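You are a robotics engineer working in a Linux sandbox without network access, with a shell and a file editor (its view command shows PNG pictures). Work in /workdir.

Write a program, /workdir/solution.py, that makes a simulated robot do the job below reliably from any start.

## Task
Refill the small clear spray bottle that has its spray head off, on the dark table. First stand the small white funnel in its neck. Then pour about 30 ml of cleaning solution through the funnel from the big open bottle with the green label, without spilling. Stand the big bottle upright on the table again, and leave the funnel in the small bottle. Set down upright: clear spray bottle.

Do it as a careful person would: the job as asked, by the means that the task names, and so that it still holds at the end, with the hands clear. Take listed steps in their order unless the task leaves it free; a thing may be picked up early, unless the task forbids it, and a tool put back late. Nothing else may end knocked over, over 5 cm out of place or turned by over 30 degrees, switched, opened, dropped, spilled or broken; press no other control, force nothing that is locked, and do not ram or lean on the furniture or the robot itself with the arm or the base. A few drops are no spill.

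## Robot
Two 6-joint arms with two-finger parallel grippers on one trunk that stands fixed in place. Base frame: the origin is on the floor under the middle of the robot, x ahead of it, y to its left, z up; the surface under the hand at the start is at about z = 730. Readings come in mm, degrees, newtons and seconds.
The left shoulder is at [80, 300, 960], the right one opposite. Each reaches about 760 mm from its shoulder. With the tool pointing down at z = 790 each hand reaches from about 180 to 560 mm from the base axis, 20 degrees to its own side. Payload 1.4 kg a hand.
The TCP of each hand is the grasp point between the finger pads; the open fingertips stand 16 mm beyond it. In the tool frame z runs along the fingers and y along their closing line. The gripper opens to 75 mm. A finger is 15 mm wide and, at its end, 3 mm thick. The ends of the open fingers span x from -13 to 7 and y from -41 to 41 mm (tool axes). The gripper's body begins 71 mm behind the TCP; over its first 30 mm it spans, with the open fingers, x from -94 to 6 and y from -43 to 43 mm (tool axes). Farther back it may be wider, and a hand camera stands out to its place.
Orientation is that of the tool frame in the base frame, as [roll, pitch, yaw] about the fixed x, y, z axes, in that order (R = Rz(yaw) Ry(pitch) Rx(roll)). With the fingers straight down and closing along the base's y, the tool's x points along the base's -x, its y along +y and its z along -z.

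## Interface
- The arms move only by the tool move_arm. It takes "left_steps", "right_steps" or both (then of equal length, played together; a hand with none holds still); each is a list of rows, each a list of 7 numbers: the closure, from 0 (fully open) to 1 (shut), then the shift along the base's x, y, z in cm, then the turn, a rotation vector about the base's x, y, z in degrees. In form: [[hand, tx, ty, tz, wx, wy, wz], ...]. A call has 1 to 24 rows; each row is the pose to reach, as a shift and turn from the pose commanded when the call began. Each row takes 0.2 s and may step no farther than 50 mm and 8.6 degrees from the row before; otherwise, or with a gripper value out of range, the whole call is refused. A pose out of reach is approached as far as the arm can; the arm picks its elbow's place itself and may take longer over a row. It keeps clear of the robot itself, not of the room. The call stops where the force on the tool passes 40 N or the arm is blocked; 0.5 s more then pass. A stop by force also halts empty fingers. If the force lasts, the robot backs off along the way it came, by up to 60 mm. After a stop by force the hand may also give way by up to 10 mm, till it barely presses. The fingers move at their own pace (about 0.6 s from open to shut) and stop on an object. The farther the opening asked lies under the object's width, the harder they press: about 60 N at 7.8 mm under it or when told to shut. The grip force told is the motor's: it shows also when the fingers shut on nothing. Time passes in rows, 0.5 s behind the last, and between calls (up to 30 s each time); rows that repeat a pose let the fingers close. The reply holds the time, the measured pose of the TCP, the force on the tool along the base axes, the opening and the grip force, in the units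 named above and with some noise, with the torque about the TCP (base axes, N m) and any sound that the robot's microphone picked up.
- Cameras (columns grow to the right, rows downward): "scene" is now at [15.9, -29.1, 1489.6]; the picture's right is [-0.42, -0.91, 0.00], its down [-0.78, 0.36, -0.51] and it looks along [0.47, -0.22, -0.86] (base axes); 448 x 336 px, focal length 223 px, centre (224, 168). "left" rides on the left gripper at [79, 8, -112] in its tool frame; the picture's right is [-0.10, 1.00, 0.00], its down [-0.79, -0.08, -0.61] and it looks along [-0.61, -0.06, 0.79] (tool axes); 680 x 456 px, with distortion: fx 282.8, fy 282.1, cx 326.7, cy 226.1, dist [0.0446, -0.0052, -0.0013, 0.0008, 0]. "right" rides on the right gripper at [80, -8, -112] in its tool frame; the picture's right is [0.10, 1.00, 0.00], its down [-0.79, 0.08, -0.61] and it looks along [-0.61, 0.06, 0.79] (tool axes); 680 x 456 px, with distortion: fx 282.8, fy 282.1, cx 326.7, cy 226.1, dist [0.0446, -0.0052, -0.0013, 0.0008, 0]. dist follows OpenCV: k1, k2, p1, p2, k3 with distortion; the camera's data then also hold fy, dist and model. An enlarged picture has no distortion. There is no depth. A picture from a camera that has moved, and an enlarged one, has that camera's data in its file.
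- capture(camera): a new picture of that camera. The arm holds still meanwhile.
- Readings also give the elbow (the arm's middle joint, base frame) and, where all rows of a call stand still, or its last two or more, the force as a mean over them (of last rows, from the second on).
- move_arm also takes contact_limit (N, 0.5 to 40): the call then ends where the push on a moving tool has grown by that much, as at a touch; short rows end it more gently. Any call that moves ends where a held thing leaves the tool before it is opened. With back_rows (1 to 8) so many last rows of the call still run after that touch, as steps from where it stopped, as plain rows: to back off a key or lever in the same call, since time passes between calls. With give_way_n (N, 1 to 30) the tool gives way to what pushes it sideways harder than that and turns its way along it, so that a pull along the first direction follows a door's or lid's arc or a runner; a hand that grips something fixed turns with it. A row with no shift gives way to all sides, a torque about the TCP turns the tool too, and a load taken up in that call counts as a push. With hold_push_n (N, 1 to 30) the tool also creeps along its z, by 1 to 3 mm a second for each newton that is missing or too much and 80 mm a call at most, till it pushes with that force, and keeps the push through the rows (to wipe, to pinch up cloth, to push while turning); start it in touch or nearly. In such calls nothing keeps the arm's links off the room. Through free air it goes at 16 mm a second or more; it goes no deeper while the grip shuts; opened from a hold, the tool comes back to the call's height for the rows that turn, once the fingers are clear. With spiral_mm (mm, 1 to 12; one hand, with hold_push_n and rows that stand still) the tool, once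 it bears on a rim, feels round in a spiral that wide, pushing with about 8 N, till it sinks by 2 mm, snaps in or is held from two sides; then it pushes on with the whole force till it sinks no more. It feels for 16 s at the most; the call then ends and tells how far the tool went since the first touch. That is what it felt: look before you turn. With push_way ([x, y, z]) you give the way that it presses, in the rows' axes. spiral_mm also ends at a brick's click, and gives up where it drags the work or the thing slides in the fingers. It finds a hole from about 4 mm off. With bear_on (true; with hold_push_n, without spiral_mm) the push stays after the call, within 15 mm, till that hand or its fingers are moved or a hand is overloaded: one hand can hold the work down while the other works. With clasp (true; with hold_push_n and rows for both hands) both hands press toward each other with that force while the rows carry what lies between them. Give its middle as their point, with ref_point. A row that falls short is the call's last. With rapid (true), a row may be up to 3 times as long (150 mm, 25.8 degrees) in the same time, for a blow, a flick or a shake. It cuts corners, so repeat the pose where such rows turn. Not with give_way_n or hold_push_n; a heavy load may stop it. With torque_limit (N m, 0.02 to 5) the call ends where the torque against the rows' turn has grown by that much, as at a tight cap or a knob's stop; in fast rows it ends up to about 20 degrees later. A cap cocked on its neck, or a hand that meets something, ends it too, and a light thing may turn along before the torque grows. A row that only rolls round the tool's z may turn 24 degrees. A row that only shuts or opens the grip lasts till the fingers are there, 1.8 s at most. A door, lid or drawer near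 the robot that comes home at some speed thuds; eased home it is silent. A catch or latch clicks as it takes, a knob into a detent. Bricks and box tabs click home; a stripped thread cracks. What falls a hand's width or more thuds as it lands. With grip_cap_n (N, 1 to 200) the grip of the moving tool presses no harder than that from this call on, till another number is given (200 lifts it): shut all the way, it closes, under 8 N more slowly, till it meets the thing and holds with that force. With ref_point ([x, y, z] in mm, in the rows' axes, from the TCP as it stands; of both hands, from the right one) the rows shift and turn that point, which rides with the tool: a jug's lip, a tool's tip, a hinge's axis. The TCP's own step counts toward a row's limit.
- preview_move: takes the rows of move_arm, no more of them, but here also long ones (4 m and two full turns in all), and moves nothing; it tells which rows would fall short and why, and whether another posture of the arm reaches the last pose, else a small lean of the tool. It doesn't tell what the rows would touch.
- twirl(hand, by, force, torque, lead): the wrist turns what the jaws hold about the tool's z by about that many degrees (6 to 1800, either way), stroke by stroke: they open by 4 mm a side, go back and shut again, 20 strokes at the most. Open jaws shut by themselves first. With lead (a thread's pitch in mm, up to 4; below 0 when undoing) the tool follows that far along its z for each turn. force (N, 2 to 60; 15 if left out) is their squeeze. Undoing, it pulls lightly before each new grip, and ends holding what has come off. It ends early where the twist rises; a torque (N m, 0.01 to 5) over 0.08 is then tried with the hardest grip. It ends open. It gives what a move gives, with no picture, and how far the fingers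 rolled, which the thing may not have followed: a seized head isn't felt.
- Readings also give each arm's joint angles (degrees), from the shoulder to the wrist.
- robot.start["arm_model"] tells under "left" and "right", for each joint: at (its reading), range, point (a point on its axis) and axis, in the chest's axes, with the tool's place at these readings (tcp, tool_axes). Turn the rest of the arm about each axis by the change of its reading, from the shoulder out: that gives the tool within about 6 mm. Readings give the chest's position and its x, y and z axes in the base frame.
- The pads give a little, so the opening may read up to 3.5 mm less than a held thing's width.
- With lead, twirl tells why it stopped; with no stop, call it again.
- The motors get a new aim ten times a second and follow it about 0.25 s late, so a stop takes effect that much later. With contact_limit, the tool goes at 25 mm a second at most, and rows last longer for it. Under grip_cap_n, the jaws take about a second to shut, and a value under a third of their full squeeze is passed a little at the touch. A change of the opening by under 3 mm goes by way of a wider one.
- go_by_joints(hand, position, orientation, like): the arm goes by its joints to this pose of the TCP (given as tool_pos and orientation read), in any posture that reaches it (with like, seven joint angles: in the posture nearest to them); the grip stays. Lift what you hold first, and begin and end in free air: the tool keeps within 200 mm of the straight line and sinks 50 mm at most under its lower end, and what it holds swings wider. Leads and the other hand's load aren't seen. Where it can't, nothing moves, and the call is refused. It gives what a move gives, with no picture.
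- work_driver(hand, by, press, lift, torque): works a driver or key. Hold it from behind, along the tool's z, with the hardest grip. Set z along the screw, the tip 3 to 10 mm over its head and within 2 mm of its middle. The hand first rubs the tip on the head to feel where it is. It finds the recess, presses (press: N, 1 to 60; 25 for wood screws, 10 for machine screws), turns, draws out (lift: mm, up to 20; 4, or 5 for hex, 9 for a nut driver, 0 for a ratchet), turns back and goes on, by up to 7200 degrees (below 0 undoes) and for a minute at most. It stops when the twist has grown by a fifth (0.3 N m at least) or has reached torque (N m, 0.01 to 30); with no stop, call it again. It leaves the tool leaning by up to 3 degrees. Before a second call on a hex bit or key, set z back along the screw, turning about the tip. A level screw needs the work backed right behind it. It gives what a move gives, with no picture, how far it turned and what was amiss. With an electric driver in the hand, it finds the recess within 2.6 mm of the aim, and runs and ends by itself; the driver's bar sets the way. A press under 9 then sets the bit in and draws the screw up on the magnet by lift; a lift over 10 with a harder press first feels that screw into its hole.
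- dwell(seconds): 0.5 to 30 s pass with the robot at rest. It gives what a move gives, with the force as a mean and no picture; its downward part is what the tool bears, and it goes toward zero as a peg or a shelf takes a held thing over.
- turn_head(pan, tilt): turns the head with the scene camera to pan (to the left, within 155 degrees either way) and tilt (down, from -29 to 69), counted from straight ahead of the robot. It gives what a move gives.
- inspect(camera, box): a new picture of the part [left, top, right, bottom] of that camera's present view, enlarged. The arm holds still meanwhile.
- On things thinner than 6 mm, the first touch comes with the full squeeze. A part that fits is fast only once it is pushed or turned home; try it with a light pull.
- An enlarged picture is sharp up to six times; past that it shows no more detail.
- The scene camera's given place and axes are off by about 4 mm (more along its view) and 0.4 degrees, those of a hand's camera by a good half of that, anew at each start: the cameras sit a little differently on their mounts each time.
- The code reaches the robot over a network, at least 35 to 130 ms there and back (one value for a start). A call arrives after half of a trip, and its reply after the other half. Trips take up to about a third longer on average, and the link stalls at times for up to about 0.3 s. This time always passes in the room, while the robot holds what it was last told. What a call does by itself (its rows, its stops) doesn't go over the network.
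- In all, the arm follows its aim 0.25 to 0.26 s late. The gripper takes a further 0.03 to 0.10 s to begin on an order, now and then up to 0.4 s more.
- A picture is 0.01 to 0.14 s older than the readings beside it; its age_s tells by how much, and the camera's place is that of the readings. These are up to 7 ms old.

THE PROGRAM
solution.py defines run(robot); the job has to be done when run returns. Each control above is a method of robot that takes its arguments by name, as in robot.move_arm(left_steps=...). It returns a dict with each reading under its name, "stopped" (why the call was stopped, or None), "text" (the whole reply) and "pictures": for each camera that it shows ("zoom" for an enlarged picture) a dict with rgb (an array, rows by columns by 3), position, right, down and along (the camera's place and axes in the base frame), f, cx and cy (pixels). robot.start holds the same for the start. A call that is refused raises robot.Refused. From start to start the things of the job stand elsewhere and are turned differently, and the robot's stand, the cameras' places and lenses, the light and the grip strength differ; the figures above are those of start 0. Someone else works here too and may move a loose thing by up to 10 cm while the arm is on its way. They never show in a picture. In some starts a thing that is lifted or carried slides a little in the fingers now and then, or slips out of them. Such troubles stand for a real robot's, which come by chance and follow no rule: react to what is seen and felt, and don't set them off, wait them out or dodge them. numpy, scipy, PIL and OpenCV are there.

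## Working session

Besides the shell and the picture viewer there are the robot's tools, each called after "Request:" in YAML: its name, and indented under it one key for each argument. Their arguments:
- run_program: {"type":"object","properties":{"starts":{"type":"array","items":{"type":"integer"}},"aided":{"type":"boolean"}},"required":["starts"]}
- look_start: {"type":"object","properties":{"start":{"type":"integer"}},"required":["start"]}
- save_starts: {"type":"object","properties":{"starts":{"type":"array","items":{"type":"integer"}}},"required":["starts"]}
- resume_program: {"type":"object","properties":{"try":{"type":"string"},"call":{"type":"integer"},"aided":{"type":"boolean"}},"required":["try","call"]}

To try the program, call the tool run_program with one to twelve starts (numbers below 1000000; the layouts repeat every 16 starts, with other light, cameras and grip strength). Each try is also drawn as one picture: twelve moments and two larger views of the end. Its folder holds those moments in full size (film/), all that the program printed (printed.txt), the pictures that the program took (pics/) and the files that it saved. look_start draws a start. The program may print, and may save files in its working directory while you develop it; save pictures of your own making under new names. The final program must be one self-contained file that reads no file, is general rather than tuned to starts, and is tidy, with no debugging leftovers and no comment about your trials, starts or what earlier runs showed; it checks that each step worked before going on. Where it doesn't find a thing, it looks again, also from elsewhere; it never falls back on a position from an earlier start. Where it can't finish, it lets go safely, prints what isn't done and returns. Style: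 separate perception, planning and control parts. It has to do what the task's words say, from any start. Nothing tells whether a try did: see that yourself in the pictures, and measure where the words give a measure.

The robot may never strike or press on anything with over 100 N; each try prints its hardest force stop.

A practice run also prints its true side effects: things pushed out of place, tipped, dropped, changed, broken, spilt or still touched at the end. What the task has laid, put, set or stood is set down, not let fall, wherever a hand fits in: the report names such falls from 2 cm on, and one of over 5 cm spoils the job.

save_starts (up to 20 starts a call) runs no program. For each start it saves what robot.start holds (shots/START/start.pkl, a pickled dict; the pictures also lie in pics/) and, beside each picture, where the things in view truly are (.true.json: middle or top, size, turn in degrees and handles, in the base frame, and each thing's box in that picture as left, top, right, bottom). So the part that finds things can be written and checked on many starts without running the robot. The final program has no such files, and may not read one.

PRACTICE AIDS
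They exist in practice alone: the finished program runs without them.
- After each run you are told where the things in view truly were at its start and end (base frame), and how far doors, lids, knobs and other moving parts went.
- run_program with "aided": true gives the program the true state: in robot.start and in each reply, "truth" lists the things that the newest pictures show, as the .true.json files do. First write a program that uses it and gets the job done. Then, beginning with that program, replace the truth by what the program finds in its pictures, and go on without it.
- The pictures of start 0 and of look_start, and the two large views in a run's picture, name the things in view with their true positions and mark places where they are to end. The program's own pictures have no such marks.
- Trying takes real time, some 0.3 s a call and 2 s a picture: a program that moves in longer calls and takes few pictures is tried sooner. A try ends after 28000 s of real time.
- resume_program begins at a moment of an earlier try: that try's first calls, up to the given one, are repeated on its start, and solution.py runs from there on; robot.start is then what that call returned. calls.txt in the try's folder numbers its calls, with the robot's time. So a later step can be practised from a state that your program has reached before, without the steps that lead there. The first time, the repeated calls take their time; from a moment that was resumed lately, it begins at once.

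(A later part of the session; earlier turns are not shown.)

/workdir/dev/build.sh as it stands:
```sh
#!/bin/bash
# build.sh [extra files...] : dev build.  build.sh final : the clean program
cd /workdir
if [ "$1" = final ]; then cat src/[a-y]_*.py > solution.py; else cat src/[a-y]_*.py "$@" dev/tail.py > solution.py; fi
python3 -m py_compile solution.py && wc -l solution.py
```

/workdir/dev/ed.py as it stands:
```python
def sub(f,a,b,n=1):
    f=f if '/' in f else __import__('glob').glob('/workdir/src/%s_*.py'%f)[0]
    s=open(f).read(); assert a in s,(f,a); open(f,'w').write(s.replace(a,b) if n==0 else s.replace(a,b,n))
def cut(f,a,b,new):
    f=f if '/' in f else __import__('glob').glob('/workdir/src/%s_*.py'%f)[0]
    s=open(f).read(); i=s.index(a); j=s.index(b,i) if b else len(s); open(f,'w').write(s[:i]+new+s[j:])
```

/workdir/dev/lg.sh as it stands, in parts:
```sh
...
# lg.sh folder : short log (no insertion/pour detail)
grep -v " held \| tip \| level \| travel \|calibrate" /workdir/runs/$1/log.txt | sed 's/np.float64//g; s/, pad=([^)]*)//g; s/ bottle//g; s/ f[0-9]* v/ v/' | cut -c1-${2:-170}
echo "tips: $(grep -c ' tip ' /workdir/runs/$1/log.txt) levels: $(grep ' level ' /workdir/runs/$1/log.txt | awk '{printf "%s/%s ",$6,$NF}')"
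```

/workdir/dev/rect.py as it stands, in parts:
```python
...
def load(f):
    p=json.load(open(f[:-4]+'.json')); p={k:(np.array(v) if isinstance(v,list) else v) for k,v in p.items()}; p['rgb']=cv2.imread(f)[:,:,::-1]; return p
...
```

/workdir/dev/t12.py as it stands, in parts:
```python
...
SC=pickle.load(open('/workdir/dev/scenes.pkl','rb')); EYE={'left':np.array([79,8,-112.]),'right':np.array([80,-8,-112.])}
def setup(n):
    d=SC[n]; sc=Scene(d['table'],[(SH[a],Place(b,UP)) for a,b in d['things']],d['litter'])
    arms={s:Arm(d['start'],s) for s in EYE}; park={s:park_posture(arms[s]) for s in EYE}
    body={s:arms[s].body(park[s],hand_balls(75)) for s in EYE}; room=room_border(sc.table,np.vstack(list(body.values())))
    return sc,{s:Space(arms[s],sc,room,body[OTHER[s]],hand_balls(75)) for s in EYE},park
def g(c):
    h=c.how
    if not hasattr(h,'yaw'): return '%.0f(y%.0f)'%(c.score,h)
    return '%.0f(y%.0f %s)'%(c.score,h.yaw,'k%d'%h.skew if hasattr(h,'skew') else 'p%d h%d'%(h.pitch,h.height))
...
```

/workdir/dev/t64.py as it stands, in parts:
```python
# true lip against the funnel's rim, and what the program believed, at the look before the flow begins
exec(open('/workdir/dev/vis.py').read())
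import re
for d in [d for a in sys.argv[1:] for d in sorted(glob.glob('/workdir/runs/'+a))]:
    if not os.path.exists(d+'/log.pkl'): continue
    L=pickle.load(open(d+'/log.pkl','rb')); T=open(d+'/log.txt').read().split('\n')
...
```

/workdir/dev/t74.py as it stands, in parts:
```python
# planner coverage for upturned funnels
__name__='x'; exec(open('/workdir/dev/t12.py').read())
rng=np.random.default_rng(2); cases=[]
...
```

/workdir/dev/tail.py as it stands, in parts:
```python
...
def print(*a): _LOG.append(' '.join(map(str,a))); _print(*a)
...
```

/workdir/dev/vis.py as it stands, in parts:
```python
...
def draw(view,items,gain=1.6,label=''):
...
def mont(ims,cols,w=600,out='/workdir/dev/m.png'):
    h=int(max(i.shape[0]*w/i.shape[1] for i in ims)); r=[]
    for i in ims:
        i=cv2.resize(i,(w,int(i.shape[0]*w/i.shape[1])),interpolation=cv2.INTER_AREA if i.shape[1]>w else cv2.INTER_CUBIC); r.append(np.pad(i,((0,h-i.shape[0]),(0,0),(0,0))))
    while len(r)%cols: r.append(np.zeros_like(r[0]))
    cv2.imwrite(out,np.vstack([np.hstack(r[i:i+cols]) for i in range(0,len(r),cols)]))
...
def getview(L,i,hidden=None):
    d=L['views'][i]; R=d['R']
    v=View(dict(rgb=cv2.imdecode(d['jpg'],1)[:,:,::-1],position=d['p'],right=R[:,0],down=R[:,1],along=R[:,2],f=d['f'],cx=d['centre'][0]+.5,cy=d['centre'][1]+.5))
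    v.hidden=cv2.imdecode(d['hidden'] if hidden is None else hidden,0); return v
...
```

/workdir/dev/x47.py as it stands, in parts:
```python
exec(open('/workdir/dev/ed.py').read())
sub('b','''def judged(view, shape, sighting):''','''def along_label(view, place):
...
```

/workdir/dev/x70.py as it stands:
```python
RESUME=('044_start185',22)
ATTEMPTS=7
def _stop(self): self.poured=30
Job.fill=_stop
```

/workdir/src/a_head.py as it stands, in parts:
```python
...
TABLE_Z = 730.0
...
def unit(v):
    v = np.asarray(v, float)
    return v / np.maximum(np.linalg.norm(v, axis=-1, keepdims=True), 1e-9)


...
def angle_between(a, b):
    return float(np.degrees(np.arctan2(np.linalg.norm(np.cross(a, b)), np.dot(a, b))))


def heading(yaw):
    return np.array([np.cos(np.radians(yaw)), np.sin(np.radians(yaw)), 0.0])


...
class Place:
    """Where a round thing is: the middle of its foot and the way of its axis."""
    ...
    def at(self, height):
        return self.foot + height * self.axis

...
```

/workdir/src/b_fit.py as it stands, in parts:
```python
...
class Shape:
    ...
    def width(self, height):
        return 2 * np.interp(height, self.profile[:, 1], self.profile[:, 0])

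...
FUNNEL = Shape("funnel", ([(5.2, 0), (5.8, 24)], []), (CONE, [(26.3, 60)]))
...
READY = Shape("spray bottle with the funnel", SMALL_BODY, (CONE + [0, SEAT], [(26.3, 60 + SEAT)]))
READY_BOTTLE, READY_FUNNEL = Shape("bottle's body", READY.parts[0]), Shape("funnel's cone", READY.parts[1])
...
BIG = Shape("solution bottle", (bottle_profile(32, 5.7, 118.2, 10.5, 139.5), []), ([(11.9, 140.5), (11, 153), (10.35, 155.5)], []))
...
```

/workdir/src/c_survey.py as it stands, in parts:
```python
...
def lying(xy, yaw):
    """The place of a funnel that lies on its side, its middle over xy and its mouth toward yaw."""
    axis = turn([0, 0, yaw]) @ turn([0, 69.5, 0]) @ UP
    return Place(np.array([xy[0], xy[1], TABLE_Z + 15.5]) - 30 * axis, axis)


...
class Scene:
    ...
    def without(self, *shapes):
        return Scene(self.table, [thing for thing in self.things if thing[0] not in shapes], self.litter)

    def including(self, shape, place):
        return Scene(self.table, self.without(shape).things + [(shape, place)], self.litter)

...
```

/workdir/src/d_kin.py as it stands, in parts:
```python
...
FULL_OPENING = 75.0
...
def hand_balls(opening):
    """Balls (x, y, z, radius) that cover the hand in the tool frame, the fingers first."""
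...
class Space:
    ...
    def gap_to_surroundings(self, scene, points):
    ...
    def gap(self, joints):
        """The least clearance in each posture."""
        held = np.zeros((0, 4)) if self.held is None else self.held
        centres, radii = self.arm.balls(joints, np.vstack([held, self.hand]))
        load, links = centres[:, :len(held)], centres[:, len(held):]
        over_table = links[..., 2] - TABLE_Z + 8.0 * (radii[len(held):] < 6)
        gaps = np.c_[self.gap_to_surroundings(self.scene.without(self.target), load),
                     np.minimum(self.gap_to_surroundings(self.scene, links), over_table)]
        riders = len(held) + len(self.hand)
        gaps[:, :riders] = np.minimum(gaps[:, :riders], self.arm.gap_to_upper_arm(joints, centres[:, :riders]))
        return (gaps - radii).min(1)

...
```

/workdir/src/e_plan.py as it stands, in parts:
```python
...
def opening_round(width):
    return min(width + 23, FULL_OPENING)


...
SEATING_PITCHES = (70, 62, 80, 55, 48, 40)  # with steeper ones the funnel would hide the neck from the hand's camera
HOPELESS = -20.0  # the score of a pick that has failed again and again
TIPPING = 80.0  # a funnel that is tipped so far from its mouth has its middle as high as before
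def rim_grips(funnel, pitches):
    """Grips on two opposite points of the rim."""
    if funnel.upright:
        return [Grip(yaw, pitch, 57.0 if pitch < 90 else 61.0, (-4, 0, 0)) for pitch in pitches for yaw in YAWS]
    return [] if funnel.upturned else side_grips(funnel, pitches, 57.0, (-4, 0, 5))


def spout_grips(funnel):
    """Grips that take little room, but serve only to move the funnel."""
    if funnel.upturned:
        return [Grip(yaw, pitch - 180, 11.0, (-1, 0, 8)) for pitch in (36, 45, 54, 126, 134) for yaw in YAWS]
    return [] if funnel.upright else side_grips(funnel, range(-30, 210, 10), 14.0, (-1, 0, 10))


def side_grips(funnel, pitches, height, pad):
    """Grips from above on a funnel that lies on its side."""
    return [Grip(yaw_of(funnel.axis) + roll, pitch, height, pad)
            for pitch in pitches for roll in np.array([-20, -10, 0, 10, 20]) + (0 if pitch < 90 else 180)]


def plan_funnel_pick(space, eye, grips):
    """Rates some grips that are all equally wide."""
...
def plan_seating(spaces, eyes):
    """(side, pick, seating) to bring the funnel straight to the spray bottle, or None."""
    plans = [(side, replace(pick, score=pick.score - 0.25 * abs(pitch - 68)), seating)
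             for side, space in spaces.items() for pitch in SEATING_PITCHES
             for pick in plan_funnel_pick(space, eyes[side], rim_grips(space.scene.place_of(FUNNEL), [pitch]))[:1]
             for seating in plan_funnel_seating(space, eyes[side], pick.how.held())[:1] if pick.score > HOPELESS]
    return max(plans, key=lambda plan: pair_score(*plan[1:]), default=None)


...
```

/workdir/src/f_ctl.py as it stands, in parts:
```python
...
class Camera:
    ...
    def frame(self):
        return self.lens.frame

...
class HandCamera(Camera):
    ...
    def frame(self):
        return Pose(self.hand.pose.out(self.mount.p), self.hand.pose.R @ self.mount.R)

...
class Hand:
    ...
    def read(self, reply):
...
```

Request:
resume_program:
  try: "044_start185"
  call: 22
  aided: true

```text
start 185: the program ran to its end; ended at 287 s after 128 calls; force stops 0; side effects: none; picture: runs/047_start185/film.png
truly, at the start (base frame, mm): small white funnel middle [203.0, -4.0, 760.0], turned 0.0 degrees; white-topped spray bottle middle [481.0, -194.0, 777.0], turned 100.0 degrees; solution bottle middle [693.0, -333.0, 808.0], turned 118.0 degrees; dark table top [600.0, 192.0, 730.0], turned -180.0 degrees; pink spray button middle [449.0, -281.0, 837.0], slid to -0.0 (shut 0.0, open 5.0); pink spray head middle [449.0, -281.0, 805.0], turned -140.0 degrees; purple spray button middle [506.0, -273.0, 837.0], slid to -0.0 (shut 0.0, open 5.0); purple spray head middle [506.0, -273.0, 805.0], turned -30.0 degrees; pink-topped spray bottle middle [449.0, -281.0, 776.0], turned -140.0 degrees; dip tube of the pink head middle [452.0, -279.0, 756.0], turned to -0.1 degrees (shut -32.0, open 32.0); dip tube of the white head middle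 [390.0, -251.0, 736.0], turned to 0.1 degrees (shut -32.0, open 32.0); purple-topped spray bottle middle [506.0, -273.0, 776.0], turned -30.0 degrees; white spray head middle [344.0, -273.0, 740.0], turned 117.0 degrees; white spray button middle [316.0, -287.0, 740.0], slid to -0.0 (shut 0.0, open 5.0); blue spray head middle [470.0, 550.0, 805.0], turned 0.0 degrees; blue-topped spray bottle middle [470.0, 550.0, 776.0], turned 0.0 degrees
truly, at the end (base frame, mm): small white funnel middle [201.0, -123.0, 746.0], turned -1.0 degrees; white-topped spray bottle middle [481.0, -194.0, 777.0], turned 100.0 degrees; solution bottle middle [693.0, -333.0, 808.0], turned 118.0 degrees; dark table top [600.0, 192.0, 730.0], turned -180.0 degrees; pink spray button middle [449.0, -281.0, 837.0], slid to -0.0 (shut 0.0, open 5.0); pink spray head middle [449.0, -281.0, 805.0], turned -140.0 degrees; white spray button middle [316.0, -287.0, 740.0], slid to -0.0 (shut 0.0, open 5.0); white spray head middle [344.0, -273.0, 740.0], turned 117.0 degrees; purple spray button middle [506.0, -273.0, 837.0], slid to -0.0 (shut 0.0, open 5.0); dip tube of the white head middle [390.0, -251.0, 736.0], turned to 0.1 degrees (shut -32.0, open 32.0); purple spray head middle [506.0, -273.0, 805.0], turned -30.0 degrees; pink-topped spray bottle middle [449.0, -281.0, 776.0], turned -140.0 degrees; dip tube of the pink head middle [452.0, -279.0, 756.0], turned to -0.1 degrees (shut -32.0, open 32.0); purple-topped spray bottle middle [506.0, -273.0, 776.0], turned -30.0 degrees; blue spray head middle [470.0, 550.0, 805.0], turned 0.0 degrees
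truly, parts that move: pink spray button slides from 0 (shut) to 5 (open) mm: -0 at the start, -0 to -0 on the way, -0 at the end; purple spray button slides from 0 (shut) to 5 (open) mm: -0 at the start, -0 to -0 on the way, -0 at the end; dip tube of the pink head turns from -32 (shut) to 32 (open) degrees: -0.1 at the start, -0.1 to -0.1 on the way, -0.1 at the end; dip tube of the white head turns from -32 (shut) to 32 (open) degrees: 0.1 at the start, 0.1 to 0.1 on the way, 0.1 at the end; white spray button slides from 0 (shut) to 5 (open) mm: -0 at the start, -0 to -0 on the way, -0 at the end; flip lid of the solution bottle turns from 0 (shut) to 150 (open) degrees: -0 at the start, -0 to -0 on the way, -0 at the end; dip tube of the purple head turns from -32 (shut) to 32 (open) degrees: -0.1 at the start, -0.1 to -0.1 on the way, -0.1 at the end
aim off [-1.8 -0.2 -0.4]
aim off [-1.3 -1.1 -2.2]
   [17 move_arm] None ["right hand out of reach, approached as far as the arm can: row 2 (row 2: the arm would meet the robot's body; short by 3.0 mm and 0.0 degrees)"]
Trouble: the right arm can't go on.
   [37 move_arm] None ["left hand out of reach, approached as far as the arm can: row 6 (row 6: the arm would meet the robot's body; short by 3.0 mm and 0.0 degrees)"]
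Trouble: the left arm can't go on.
   [55 move_arm] None ["right hand out of reach, approached as far as the arm can: row 4 (row 4: the arm would meet the robot's body; short by 12.0 mm and 1.0 degrees)"]
Trouble: the right arm can't go on.
   [73 move_arm] None ["right hand out of reach, approached as far as the arm can: row 5 (row 5: the arm would meet the robot's body; short by 13.0 mm and 1.0 degrees)"]
Trouble: the right arm can't go on.
   [92 move_arm] None ["left hand out of reach, approached as far as the arm can: row 1 (row 1: the arm would meet the robot's body; short by 9.0 mm and 0.0 degrees)"]
   [93 move_arm] None ["left hand out of reach, approached as far as the arm can: row 1 (row 1: the arm would meet the robot's body; short by 4.0 mm and 1.0 degrees)"]
Trouble: the left arm can't go on.
   [109 move_arm] None ["right hand out of reach, approached as far as the arm can: row 4 (row 4: the arm would meet the robot's body; short by 3.0 mm and 0.0 degrees)"]
Trouble: the right arm can't go on.
   [125 move_arm] None ["left hand out of reach, approached as far as the arm can: row 5 (row 5: the arm would meet the robot's body; short by 10.0 mm and 0.0 degrees)"]
Trouble: the left arm can't go on.
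Not done: the funnel isn't seen in the spray bottle; only 0 ml have been poured.
real 403 cpu 83
```

```bash
cd /workdir; grep -v " tip \|calibrate" runs/047_start185/log.txt | sed 's/np.float64//g' | cut -c1-190 | head -34
```

```text
aim off [-1.8 -0.2 -0.4]
aim off [-1.3 -1.1 -2.2]
 43.0 #10 f59 v2 survey [('spray bottle', [494.0, -194.0]), ('capped bottle', [519.0, -273.0]), ('capped bottle', [461.0, -281.0]), ('solution bottle', [707.0, -334.0]), ('funnel', [212.0, -
 43.0 #10 f59 v2 plan None
 43.0 #10 f59 v2 plan ['right', '8 Grip(yaw=(89.4186709195907), pitch=50, height=14.0, pad=(-1, 0, 10))', '12 (array([112.4, -42.6,   0. ]), array([0., 0., 0.]))']
 57.2 #11 f59 v2 travel right [ 292.8 -295.4 1128.2] lag [ 0.  -0.4  0.   0.4  0.2  0.1]
 67.2 #15 f60 v3 travel right [212.5 -93.1 859. ] lag [-0.  -0.3  0.1 -0.2 -0.3 -0. ]
 67.2 #16 f63 v4 sight right funnel [ 192.3 -124.6  726.8] [-1.6 51.7] s0.91 m0.94 F[201, -123, 746] t69
   [17 move_arm] None ["right hand out of reach, approached as far as the arm can: row 2 (row 2: the arm would meet the robot's body; short by 3.0 mm and 0.0 degrees)"]
Trouble: the right arm can't go on.
 78.5 #21 f63 v4 travel right [ 222.1 -295.1 1087.2] lag [-0.1 -0.9  1.  -0.2 -0.2 -0.4]
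 81.5 #30 f125 v6 survey [('spray bottle', [494.0, -194.0]), ('capped bottle', [519.0, -273.0]), ('solution bottle', [708.0, -334.0]), ('capped bottle', [461.0, -281.0]), ('funnel', [212.0, 
 81.5 #30 f125 v6 plan None
 81.5 #30 f125 v6 plan ['left', '7 Grip(yaw=(269.50489889837496), pitch=140, height=14.0, pad=(-1, 0, 10))', '13 (array([112.4,  12.4,   0. ]), array([ 0.,  0., 30.]))']
 96.0 #31 f125 v6 travel left [ 293.2  295.2 1128.9] lag [ 0.3 -0.3 -0.1  0.3  0.6  0.2]
104.9 #35 f126 v7 travel left [ 213.8 -107.9  866.4] lag [-0.1 -0.3  0.  -0.4 -0.1  0.2]
104.9 #36 f129 v8 sight left funnel [ 201.6 -166.6  742.5] [ 1.1 54.1] s1.00 m0.84 F[201, -123, 746] t69
   [37 move_arm] None ["left hand out of reach, approached as far as the arm can: row 6 (row 6: the arm would meet the robot's body; short by 3.0 mm and 0.0 degrees)"]
Trouble: the left arm can't go on.
110.3 #39 f129 v8    go err [-1.5  0.7 -9.2] [ 1.   0.4 -0. ]
117.0 #41 f129 v8 travel left [ 222.   293.2 1085.3] lag [ 0.5 -1.   1.5 -0.4 -0.   0.7]
119.7 #50 f188 v10 survey [('spray bottle', [494.0, -194.0]), ('capped bottle', [519.0, -273.0]), ('capped bottle', [461.0, -281.0]), ('solution bottle', [707.0, -334.0]), ('funnel', [212.0,
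119.7 #50 f188 v10 plan None
119.7 #50 f188 v10 plan ['right', '7 Grip(yaw=(89.4616773415285), pitch=30, height=14.0, pad=(-1, 0, 10))', '13 (array([112.4, -42.6,   0. ]), array([0., 0., 0.]))']
139.7 #53 f188 v10 travel right [ 211.3 -125.4  864.2] lag [ 0.1  0.3  0.9 -0.9  0.1 -0. ]
139.7 #54 f191 v11 sight right funnel [ 196.9 -124.2  733. ] [-2.  51.8] s0.90 m0.94 F[201, -123, 746] t69
   [55 move_arm] None ["right hand out of reach, approached as far as the arm can: row 4 (row 4: the arm would meet the robot's body; short by 12.0 mm and 1.0 degrees)"]
Trouble: the right arm can't go on.
151.1 #59 f191 v11 travel right [ 221.8 -295.  1088.3] lag [-0.8 -1.   0.8 -0.1 -0.9 -0.4]
154.8 #68 f250 v13 survey [('spray bottle', [494.0, -194.0]), ('capped bottle', [519.0, -273.0]), ('solution bottle', [707.0, -334.0]), ('capped bottle', [461.0, -281.0]), ('funnel', [212.0,
154.8 #68 f250 v13 plan None
154.8 #68 f250 v13 plan ['right', '7 Grip(yaw=(89.45878567537336), pitch=10, height=14.0, pad=(-1, 0, 10))', '14 (array([112.4, -42.6,   0. ]), array([0., 0., 0.]))']
175.9 #71 f250 v13 travel right [ 209.7 -156.   864.4] lag [ 0.2  0.4  0.7 -0.5  0.   0.3]
175.9 #72 f253 v14 sight right funnel [ 203.5 -124.2  739. ] [-2.2 52. ] s1.00 m0.90 F[201, -123, 746] t69
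```

```bash
cd /workdir; cat > /tmp/e.py <<'EOF'
exec(open('/workdir/dev/ed.py').read())
sub('d','''        over_table = links[..., 2] - TABLE_Z + 8.0 * (radii[len(held):] < 6)
        gaps = np.c_[self.gap_to_surroundings(self.scene.without(self.target), load),
                     np.minimum(self.gap_to_surroundings(self.scene, links), over_table)]
''','''        over_table = links[..., 2] - TABLE_Z
        over_table = np.where((radii[len(held):] < 6) & (over_table > 2.5), over_table + 22, over_table)
        gaps = np.c_[self.gap_to_surroundings(self.scene.without(self.target), load),
                     np.minimum(self.gap_to_surroundings(self.scene, links), over_table)]
''')
sub('e','return min(width + 23, FULL_OPENING)','return min(1.15 * width + 15, FULL_OPENING)')
sub('e','range(-30, 210, 10), 14.0, (-1, 0, 10))','range(-30, 210, 10), 15.0, (-1, 0, 10))')
sub('e','HOPELESS = -20.0  # the score of a pick that has failed again and again','LEAST_SCORE = 0.0  # of a pick with which the funnel goes straight to the spray bottle')
sub('e','pick.score > HOPELESS','pick.score > LEAST_SCORE')
EOF
python3 /tmp/e.py; cat > /tmp/a.py <<'EOF'
__name__='x'; exec(open('/workdir/dev/t12.py').read())
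print(hand_balls(28)[hand_balls(28)[:,3]<7])
sc,sp,park=setup(9); f=lying((213,-122),90); sc=sc.including(FUNNEL,f)
for side in sp:
  for grips in (rim_grips(f,range(-30,210,10)),spout_grips(f)):
    for c in plan_funnel_pick(replace(sp[side],scene=sc),EYE[side],grips)[:3]:
        s=replace(sp[side],scene=sc.without(FUNNEL),hand=hand_balls(opening_round(FUNNEL.width(c.how.height))))
        print(side,g(c),s.gap(c.postures))
for n in sorted(SC):
    sc,sp,park=setup(n); p=plan_seating(sp,EYE); print(n,p and (p[0],g(p[1]),g(p[2])))
EOF
python3 /tmp/a.py
```

```text
[[ -5.   -16.    10.     5.5 ]
 [ -5.    16.    10.     5.5 ]
 [  0.5  -16.    10.     5.5 ]
 [  0.5   16.    10.     5.5 ]
 [-15.5  -17.25  -3.     5.5 ]
 [-15.5   17.25  -3.     5.5 ]
 [ -7.5  -17.25  -3.     5.5 ]
 [ -7.5   17.25  -3.     5.5 ]
 [  0.5  -17.25  -3.     5.5 ]
 [  0.5   17.25  -3.     5.5 ]
 [-29.25 -19.25 -17.     6.75]
 [-29.25  19.25 -17.     6.75]
 [-19.75 -19.25 -17.     6.75]
 [-19.75  19.25 -17.     6.75]
 [-10.25 -19.25 -17.     6.75]
 [-10.25  19.25 -17.     6.75]
 [ -0.75 -19.25 -17.     6.75]
 [ -0.75  19.25 -17.     6.75]]
left 13(y290 p150 h57) [34.97 20.3  17.31 14.35]
left 12(y290 p140 h57) [32.19 19.46 15.3  12.77]
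left 10(y290 p130 h57) [28.84 17.17 12.78 11.18]
left 23(y280 p150 h15) [28.71 29.41 26.4  23.92]
left 23(y280 p140 h15) [41.82 27.47 24.81 23.48]
left 21(y280 p130 h15) [37.13 25.   22.77 21.66]
right 12(y110 p0 h57) [39.18 22.25 19.76 16.34]
right 12(y110 p-10 h57) [38.52 22.42 19.57 16.96]
right 11(y110 p-20 h57) [37.11 22.6  18.75 17.79]
right 22(y100 p10 h15) [46.7  30.46 25.43 23.72]
right 21(y100 p0 h15) [46.35 31.64 28.17 23.63]
right 20(y100 p-10 h15) [44.14 31.53 28.11 23.14]
0 ('right', '27(y30 p70 h57)', '28(y45)')
1 ('right', '27(y45 p70 h57)', '28(y15)')
2 ('right', '27(y60 p70 h57)', '28(y30)')
3 ('right', '25(y60 p55 h57)', '28(y45)')
4 ('right', '27(y45 p70 h57)', '28(y0)')
5 ('right', '25(y15 p80 h57)', '21(y75)')
6 ('right', '24(y60 p80 h57)', '27(y0)')
7 ('right', '27(y75 p70 h57)', '28(y30)')
8 ('right', '27(y75 p70 h57)', '28(y30)')
9 None
10 ('right', '26(y30 p62 h57)', '28(y0)')
11 ('right', '23(y30 p48 h57)', '28(y30)')
12 ('left', '27(y-15 p70 h57)', '27(y-15)')
14 ('right', '27(y15 p70 h57)', '28(y15)')
15 ('right', '27(y15 p70 h57)', '28(y-15)')
```

```bash
cd /workdir; python3 - <<'EOF'
exec(open('/workdir/dev/ed.py').read())
sub('e','np.array([-20, -10, 0, 10, 20])','np.arange(-21, 22, 7)')
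sub('e','LEAST_SCORE = 0.0','LEAST_SCORE = 5.0')
EOF
dev/build.sh dev/x70.py
```

```text
2193 solution.py
```

Request:
resume_program:
  try: "044_start185"
  call: 22
  aided: true

```text
start 185: the program ran to its end; ended at 190 s after 114 calls; force stops 0; side effects: none; picture: runs/048_start185/film.png
truly, at the start (base frame, mm): small white funnel middle [203.0, -4.0, 760.0], turned 0.0 degrees; white-topped spray bottle middle [481.0, -194.0, 777.0], turned 100.0 degrees; solution bottle middle [693.0, -333.0, 808.0], turned 118.0 degrees; dark table top [600.0, 192.0, 730.0], turned -180.0 degrees; pink spray button middle [449.0, -281.0, 837.0], slid to -0.0 (shut 0.0, open 5.0); pink spray head middle [449.0, -281.0, 805.0], turned -140.0 degrees; purple spray button middle [506.0, -273.0, 837.0], slid to -0.0 (shut 0.0, open 5.0); purple spray head middle [506.0, -273.0, 805.0], turned -30.0 degrees; pink-topped spray bottle middle [449.0, -281.0, 776.0], turned -140.0 degrees; dip tube of the pink head middle [452.0, -279.0, 756.0], turned to -0.1 degrees (shut -32.0, open 32.0); dip tube of the white head middle [390.0, -251.0, 736.0], turned to 0.1 degrees (shut -32.0, open 32.0); purple-topped spray bottle middle [506.0, -273.0, 776.0], turned -30.0 degrees; white spray head middle [344.0, -273.0, 740.0], turned 117.0 degrees; white spray button middle [316.0, -287.0, 740.0], slid to -0.0 (shut 0.0, open 5.0); blue spray head middle [470.0, 550.0, 805.0], turned 0.0 degrees; blue-topped spray bottle middle [470.0, 550.0, 776.0], turned 0.0 degrees
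truly, at the end (base frame, mm): small white funnel middle [481.0, -194.0, 828.0], turned -77.0 degrees; white-topped spray bottle middle [481.0, -194.0, 777.0], turned 99.0 degrees; solution bottle middle [693.0, -333.0, 808.0], turned 118.0 degrees; dark table top [600.0, 192.0, 730.0], turned -180.0 degrees; pink spray button middle [449.0, -281.0, 837.0], slid to -0.0 (shut 0.0, open 5.0); pink spray head middle [449.0, -281.0, 805.0], turned -140.0 degrees; white spray button middle [316.0, -287.0, 740.0], slid to -0.0 (shut 0.0, open 5.0); white spray head middle [344.0, -273.0, 740.0], turned 117.0 degrees; purple spray button middle [506.0, -273.0, 837.0], slid to -0.0 (shut 0.0, open 5.0); purple spray head middle [506.0, -273.0, 805.0], turned -30.0 degrees; dip tube of the white head middle [390.0, -251.0, 736.0], turned to 0.1 degrees (shut -32.0, open 32.0); pink-topped spray bottle middle [449.0, -281.0, 776.0], turned -140.0 degrees; dip tube of the pink head middle [452.0, -279.0, 756.0], turned to -0.1 degrees (shut -32.0, open 32.0); purple-topped spray bottle middle [506.0, -273.0, 776.0], turned -30.0 degrees; dip tube of the purple head middle [502.0, -274.0, 756.0], turned to -0.1 degrees (shut -32.0, open 32.0); blue spray button middle [470.0, 550.0, 837.0], slid to -0.0 (shut 0.0, open 5.0)
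truly, parts that move: pink spray button slides from 0 (shut) to 5 (open) mm: -0 at the start, -0 to -0 on the way, -0 at the end; purple spray button slides from 0 (shut) to 5 (open) mm: -0 at the start, -0 to -0 on the way, -0 at the end; dip tube of the pink head turns from -32 (shut) to 32 (open) degrees: -0.1 at the start, -0.1 to -0.1 on the way, -0.1 at the end; dip tube of the white head turns from -32 (shut) to 32 (open) degrees: 0.1 at the start, 0.1 to 0.1 on the way, 0.1 at the end; white spray button slides from 0 (shut) to 5 (open) mm: -0 at the start, -0 to -0 on the way, -0 at the end; blue spray button slides from 0 (shut) to 5 (open) mm: -0 at the start, -0 to -0 on the way, -0 at the end; dip tube of the purple head turns from -32 (shut) to 32 (open) degrees: -0.1 at the start, -0.1 to -0.1 on the way, -0.1 at the end; flip lid of the solution bottle turns from 0 (shut) to 150 (open) degrees: -0 at the start, -0 to -0 on the way, -0 at the end
aim off [-1.8 -0.2 -0.4]
aim off [-1.3 -1.1 -2.2]
Done: the funnel stands in the spray bottle, which holds about 30 ml.
real 272 cpu 43
```

```bash
cd /workdir; grep -v " tip \|calibrate" runs/048_start185/log.txt | sed 's/np.float64//g' | cut -c1-190 | head -34
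```

```text
aim off [-1.8 -0.2 -0.4]
aim off [-1.3 -1.1 -2.2]
 43.0 #10 f59 v2 survey [('spray bottle', [493.0, -194.0]), ('capped bottle', [519.0, -273.0]), ('capped bottle', [462.0, -281.0]), ('solution bottle', [708.0, -334.0]), ('funnel', [212.0, -
 43.0 #10 f59 v2 plan None
 43.0 #10 f59 v2 plan ['left', '21 Grip(yaw=(283.2360320768555), pitch=150, height=15.0, pad=(-1, 0, 10))', '18 (array([112.4,  67.4,   0. ]), array([ 0.,  0., 30.]))']
 58.7 #11 f59 v2 travel left [ 292.9  295.3 1128.4] lag [-0.2 -0.5  0.1  0.3 -0.2 -0.2]
 67.6 #15 f60 v3 travel left [ 231.3 -120.4  870.2] lag [ 0.  -0.3 -0.3  0.4  0.1  0.3]
 67.6 #16 f63 v4 sight left funnel [ 200.9 -164.6  738.8] [ 1.4 54.2] s1.00 m0.89 F[201, -123, 746] t69
 69.9 #18 f66 v5 sight left funnel [ 198.1 -165.1  740.2] [ 1.3 54.4] s1.00 m0.75 F[201, -123, 746] t69
 71.5 #20 f69 v6 sight left funnel [ 196.8 -164.8  739.9] [ 1.4 54. ] s1.00 m0.84 F[201, -123, 746] t69
 73.2 #22 f72 v7 sight left funnel [ 195.7 -164.7  740. ] [ 1.4 54.1] s0.85 m0.91 F[201, -123, 746] t69
 74.4 #24 f75 v8 sight left funnel [ 195.9 -165.1  740.4] [ 1.4 54.1] s0.87 m0.92 F[201, -123, 746] t69
 78.1 #27 f78 v9 held [ 36.5   0.3 -11.6] [ 49.7   0.6 -28.4] s0.81 m0.88 open 10.5 25.1 | at [ 196.4 -134.5  751.2] t71.1 F[201, -122, 747] t69
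 81.6 #29 f78 v9    go err [-1.5  2.9 -6.3] [1.1 0.1 0.3]
 81.6 #29 f78 v9 move origin 18 (array([112.4,  67.4,   0. ]), array([ 0.,  0., 30.]))
 84.1 #30 f78 v9 travel left [331.  -62.  807.6] lag [-0.  -0.1  0.7 -0.3 -0.  -0. ]
 84.1 #31 f81 v10 held [ 36.5   0.3 -11.6] [ 49.7   0.5 -28.5] s0.79 m0.89 open 10.5 25.1 | at [323.2 -52.  803.9] t69.5 F[323, -43, 802] t68
 85.7 #33 f84 v11 held [ 36.5   0.3 -11.6] [ 49.7   0.5 -28.5] s0.79 m0.88 open 10.5 24.4 | at [306.3 -66.  787.7] t70.0 F[308, -55, 785] t68
 94.2 #38 f84 v11    go err [-1.8  4.4 -5.5] [ 1.2  0.3 -0. ]
 99.5 #39 f84 v11 travel left [ 224.3  294.1 1090.4] lag [ 0.3 -0.2 -0.   0.1  0.1  0.5]
102.5 #48 f143 v13 survey [('spray bottle', [493.0, -194.0]), ('funnel', [334.0, -83.0]), ('capped bottle', [519.0, -273.0]), ('capped bottle', [462.0, -281.0]), ('solution bottle', [708.0, 
102.5 #48 f143 v13 plan ['right', '18 Grip(yaw=(117.13731034172423), pitch=40, height=57.0, pad=(-4, 0, 5))', '27 0']
117.7 #49 f143 v13 travel right [ 293.3 -294.7 1128.9] lag [ 0.6 -0.2 -0.2  0.4  0.8  0.1]
126.0 #52 f144 v14 travel right [297.9 -13.2 877.5] lag [ 0.1 -0.  -0.2  0.3 -0.   0.2]
126.0 #53 f147 v15 sight right funnel [316.6 -53.2 733.1] [-26.5  45.4] s1.00 m0.95 F[310, -59, 745] t70
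128.3 #55 f150 v16 sight right funnel [314.  -55.3 734. ] [-26.5  45.4] s1.00 m0.97 F[310, -59, 745] t70
130.0 #57 f153 v17 sight right funnel [313.9 -59.2 733.7] [-26.1  45.6] s1.00 m0.95 F[310, -59, 745] t70
131.7 #59 f156 v18 sight right funnel [312.8 -60.9 734.1] [-26.1  45.5] s1.00 m0.97 F[310, -59, 745] t70
132.9 #61 f159 v19 sight right funnel [313.4 -60.7 734.9] [-26.1  45.5] s1.00 m0.97 F[310, -59, 745] t70
134.1 #63 f162 v20 sight right funnel [312.7 -60.  734.8] [-26.4  45.5] s1.00 m0.97 F[310, -59, 745] t70
137.8 #66 f165 v21 held [-4.7 -0.   4.9] [-43.8   0.1 -37. ] s0.83 m0.92 open 49.5 8.0 | at [299.7 -36.9 746. ] t66.2 F[310, -59, 745] t69
149.7 #70 f165 v21 travel right [ 354.3 -194.1  914.6] lag [ 0.   0.  -0.5  0.9  0.1 -0.2]
149.7 #71 f168 v22 held [-4.1 -0.2  3.9] [-43.9  -0.  -36.9] s0.82 m0.91 open 49.4 8.2 | at [ 359.8 -194.4  888.2] t0.6 F[361, -202, 871] t5
154.1 #73 f174 v23 held [-4.  -0.1  4. ] [-44.    0.2 -36.7] s0.81 m0.91 open 49.4 9.9 | at [ 476.8 -187.2  887.5] t3.1 F[477, -192, 869] t1
```

```bash
cd /workdir; cp -r src dev/src_ctx13a; python3 dev/t64.py '044*' '043*' '040*' | cut -c1-200; cat > dev/t75.py <<'EOF'
exec(open('/workdir/dev/vis.py').read())
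D=[]
for d in sorted(glob.glob('/workdir/runs/044*')):
    L=pickle.load(open(d+'/log.pkl','rb'))
    for k,e in enumerate(L['extra']):
        e=dict(e,run=d[-3:],k=k,raw=[L['views'][i] for i in e['views']],start=L['start']); D.append(e)
pickle.dump(D,open('/workdir/dev/lips.pkl','wb'))
ims=[]
for e in D:
    if e['k']: continue
    v=getview({'views':e['raw']},0); ready=Place(*e['ready']); big=Place(e['big'][0]+ready.at(READY.height)-e['rim'][0],e['big'][1])
    way=heading(e['yaw']); look=unit((ready.at(128)-v.frame.p)*[1,1,0])
    im=draw(v,[(BIG,big,(0,0,255)),(READY,ready,(0,255,0))],1.3)[::-1,::-1].copy(); cv2.putText(im,'%s angle %.0f d %.0f'%(e['run'],angle_between(way,look),np.linalg.norm(ready.at(128)-v.frame.p)),(3,22),0,0.8,(0,255,255),2); ims.append(im)
mont(ims,3,620); print(len(D))
EOF
python3 dev/t75.py
```

```text
044_start173 right yaw -30 skew -28 p25 h 78 tilt 79 | true ahead  12.1 up  37.7 | believed ahead   5.6 up  40.7 | centre err ahead   5.9 left   3.2 up   2.3 | lean [-2.2  0.5]
044_start178 right yaw -30 skew -15 p17 h108 tilt 79 | true ahead  15.3 up  36.7 | believed ahead   7.9 up  36.2 | centre err ahead   7.5 left   0.6 up  -3.4 | lean [2.2 1.3]
044_start179  left yaw  15 skew  28 p25 h 78 tilt 79 | true ahead   3.8 up  39.7 | believed ahead   9.4 up  39.8 | centre err ahead  -5.5 left  -2.8 up  -0.8 | lean [1.  4.2]
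044_start180 right yaw -45 skew -28 p18 h 88 tilt 79 | true ahead   5.7 up  37.7 | believed ahead   6.7 up  38.0 | centre err ahead  -1.0 left  -0.1 up  -1.1 | lean [ 0.5 -0.1]
044_start183 right yaw -15 skew -15 p33 h 74 tilt 79 | true ahead   5.4 up  41.7 | believed ahead   6.0 up  37.7 | centre err ahead  -0.7 left   7.4 up   5.7 | lean [-1.8 -1.8]
044_start184 right yaw -30 skew -15 p33 h 74 tilt 80 | true ahead   6.7 up  33.3 | believed ahead   9.7 up  36.9 | centre err ahead  -2.9 left  -4.1 up  -6.4 | lean [2.9 0.7]
044_start187 right yaw -60 skew -45 p25 h110 tilt 80 | true ahead   4.8 up  37.3 | believed ahead   6.4 up  36.5 | centre err ahead  -1.6 left   4.2 up   1.1 | lean [-1.6 -0.8]
044_start190 right yaw -45 skew -28 p25 h 78 tilt 80 | true ahead   0.1 up  35.3 | believed ahead   9.6 up  38.9 | centre err ahead  -9.4 left  -3.6 up  -6.4 | lean [ 1.6 -2.1]
044_start191 right yaw-105 skew -15 p25 h100 tilt 80 | true ahead  -2.1 up  38.3 | believed ahead   9.6 up  40.6 | centre err ahead -11.7 left  -2.4 up  -2.0 | lean [-2.9 -1.4]
043_start178 right yaw -30 skew -15 p17 h108 tilt 79 | true ahead  13.1 up  37.7 | believed ahead   7.2 up  37.1 | centre err ahead   6.0 left  -0.1 up  -1.8 | lean [2.3 1.7]
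043_start183 right yaw -15 skew -15 p33 h 74 tilt 79 | true ahead   5.7 up  41.7 | believed ahead   7.0 up  39.0 | centre err ahead  -1.6 left   6.5 up   5.7 | lean [-1.9 -1.8]
040_start144 right yaw -60 skew -15 p33 h 74 tilt 79 | true ahead   8.4 up  36.7 | believed ahead   7.9 up  38.1 | centre err ahead   0.5 left   4.0 up  -2.3 | lean [-1.3 -1.7]
040_start145 right yaw  45 skew  15 p33 h 74 tilt 79 | true ahead   6.4 up  34.7 | believed ahead   7.4 up  40.1 | centre err ahead  -1.1 left  -1.2 up  -3.2 | lean [-0.4 -0. ]
040_start146 right yaw  60 skew  15 p17 h108 tilt 78 | true ahead   1.5 up  31.0 | believed ahead   8.2 up  35.9 | centre err ahead  -6.5 left   5.8 up -11.8 | lean [2.4 2.3]
040_start147  left yaw  15 skew  28 p25 h 78 tilt 79 | true ahead   6.7 up  39.7 | believed ahead   7.7 up  43.8 | centre err ahead  -1.5 left  -3.1 up   1.0 | lean [0.9 4.1]
040_start148 right yaw -45 skew -15 p17 h108 tilt 79 | true ahead   3.6 up  38.7 | believed ahead   6.2 up  35.9 | centre err ahead  -2.5 left   0.8 up   1.5 | lean [-0.2  0.4]
040_start149 right yaw -30 skew -28 p25 h 78 tilt 79 | true ahead   5.0 up  37.7 | believed ahead   9.7 up  33.4 | centre err ahead  -4.6 left   1.7 up  -0.7 | lean [ 0.7 -0.9]
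040_start150 right yaw  90 skew  15 p33 h100 tilt 79 | true ahead   6.6 up  35.7 | believed ahead  11.0 up  39.0 | centre err ahead  -4.4 left   3.8 up  -5.6 | lean [0.7 2.7]
040_start151 right yaw -15 skew -15 p33 h 74 tilt 79 | true ahead   5.0 up  38.7 | believed ahead   6.9 up  38.7 | centre err ahead  -2.1 left   4.9 up   2.5 | lean [-1.7 -2.1]
040_start155 right yaw -45 skew -45 p25 h110 tilt 80 | true ahead   6.5 up  38.3 | believed ahead   7.1 up  38.0 | centre err ahead  -0.6 left   4.8 up   0.5 | lean [-1.5 -1.1]
040_start159 right yaw-105 skew -15 p25 h100 tilt 80 | true ahead   0.8 up  37.3 | believed ahead   7.7 up  36.8 | centre err ahead  -6.8 left  -1.4 up  -2.1 | lean [-3.2 -1.3]
27
```

View /workdir/dev/m.png

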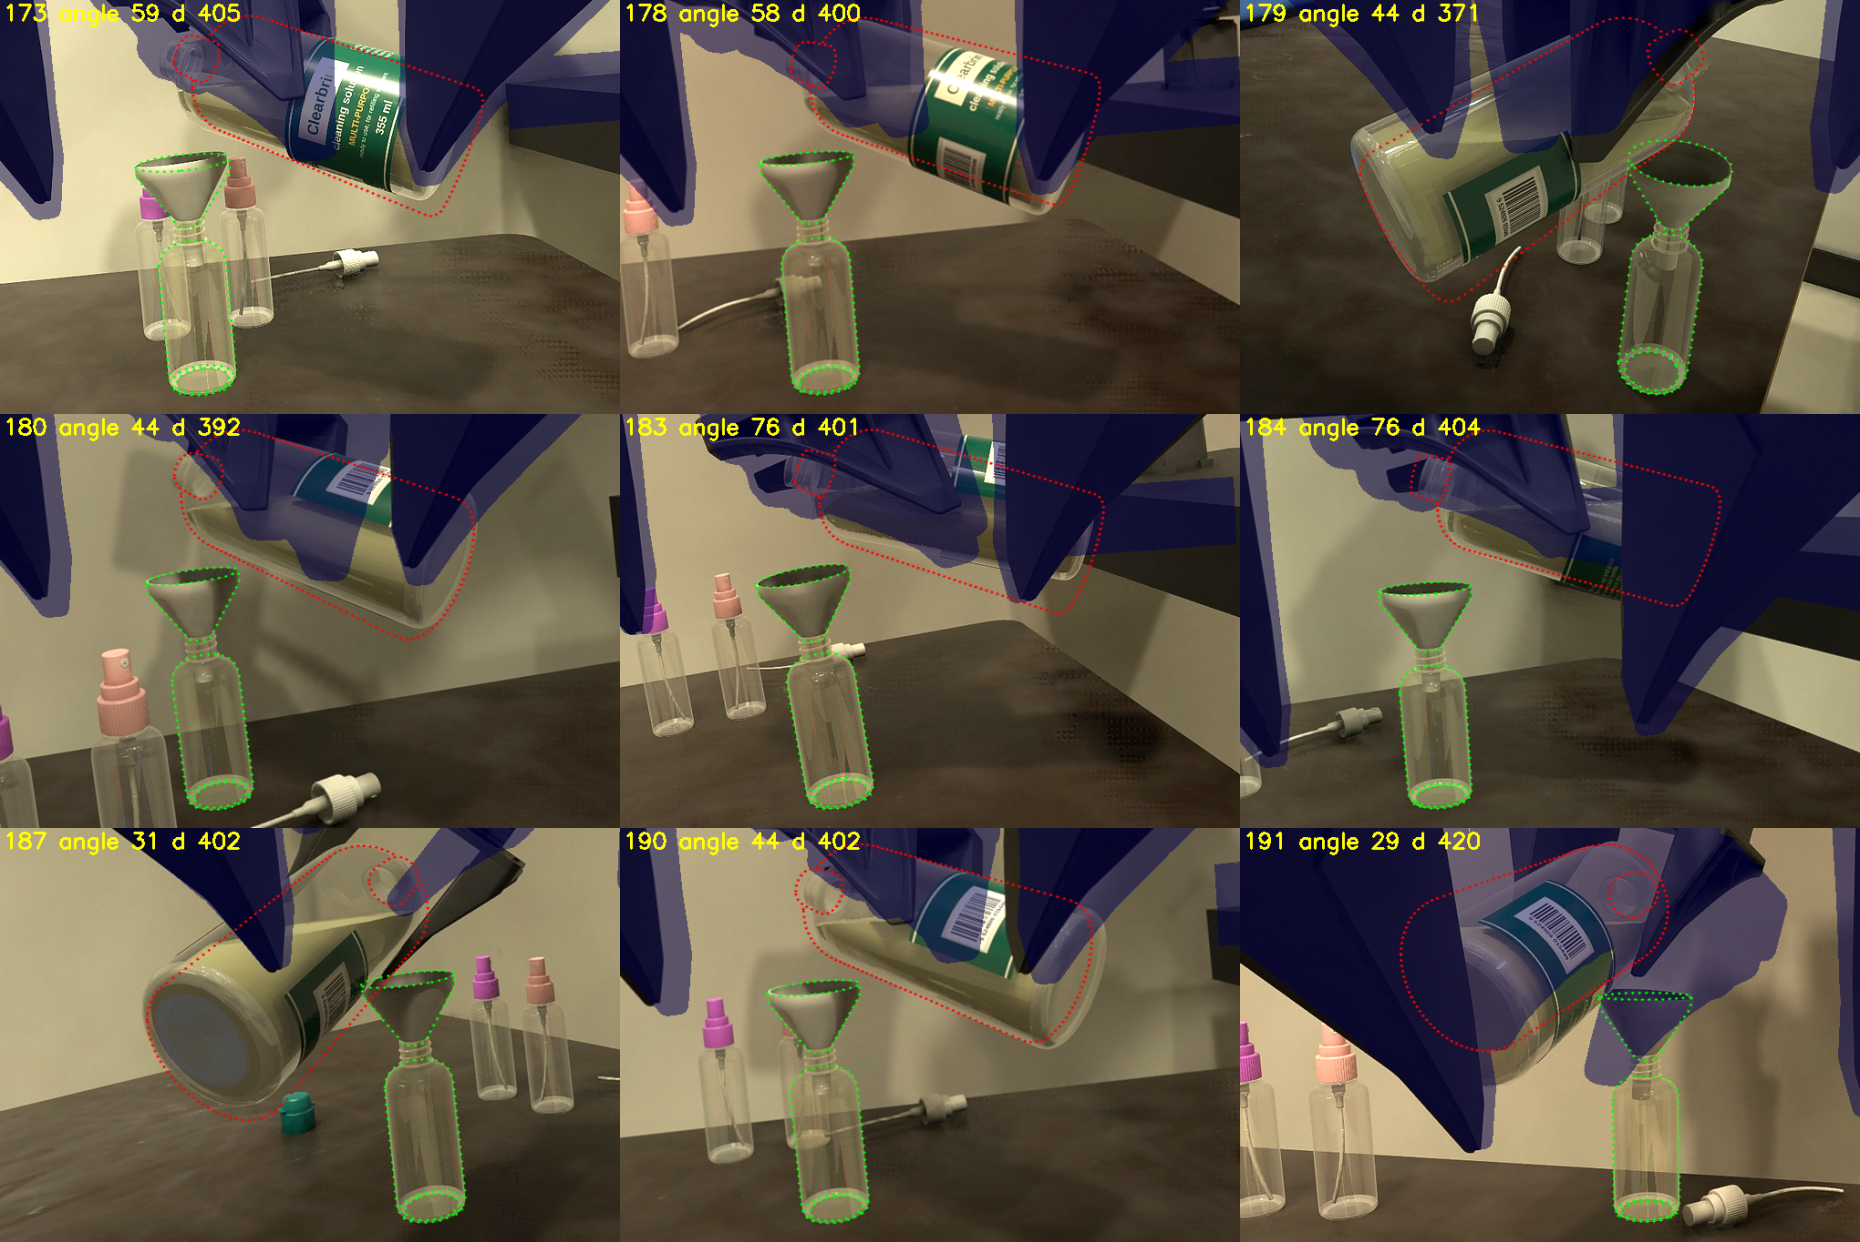

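```bash
cd /workdir; cat > dev/t76.py <<'EOF'
exec(open('/workdir/dev/vis.py').read())
ims=[]
for d in sorted(glob.glob('/workdir/runs/044*')):
    L=pickle.load(open(d+'/log.pkl','rb'))
    if not L['extra']: continue
    e=L['extra'][int(sys.argv[1])]; i=e['views'][0]
    while L['views'][i]['cam']!=e['side']: i-=1
    v=getview(L,i); v.hidden[:]=0; p,R=e['rim']; ready=Place(p-128*R[:,2],R[:,2])
    im=draw(v,[(READY_FUNNEL,ready,(0,255,0))],1.2); cv2.putText(im,'%s skew %d'%(d[-3:],e['skew']),(3,22),0,0.8,(0,255,255),2); ims.append(im)
mont(ims,3,620)
EOF
python3 dev/t76.py 0
```

```text
(no output)
```

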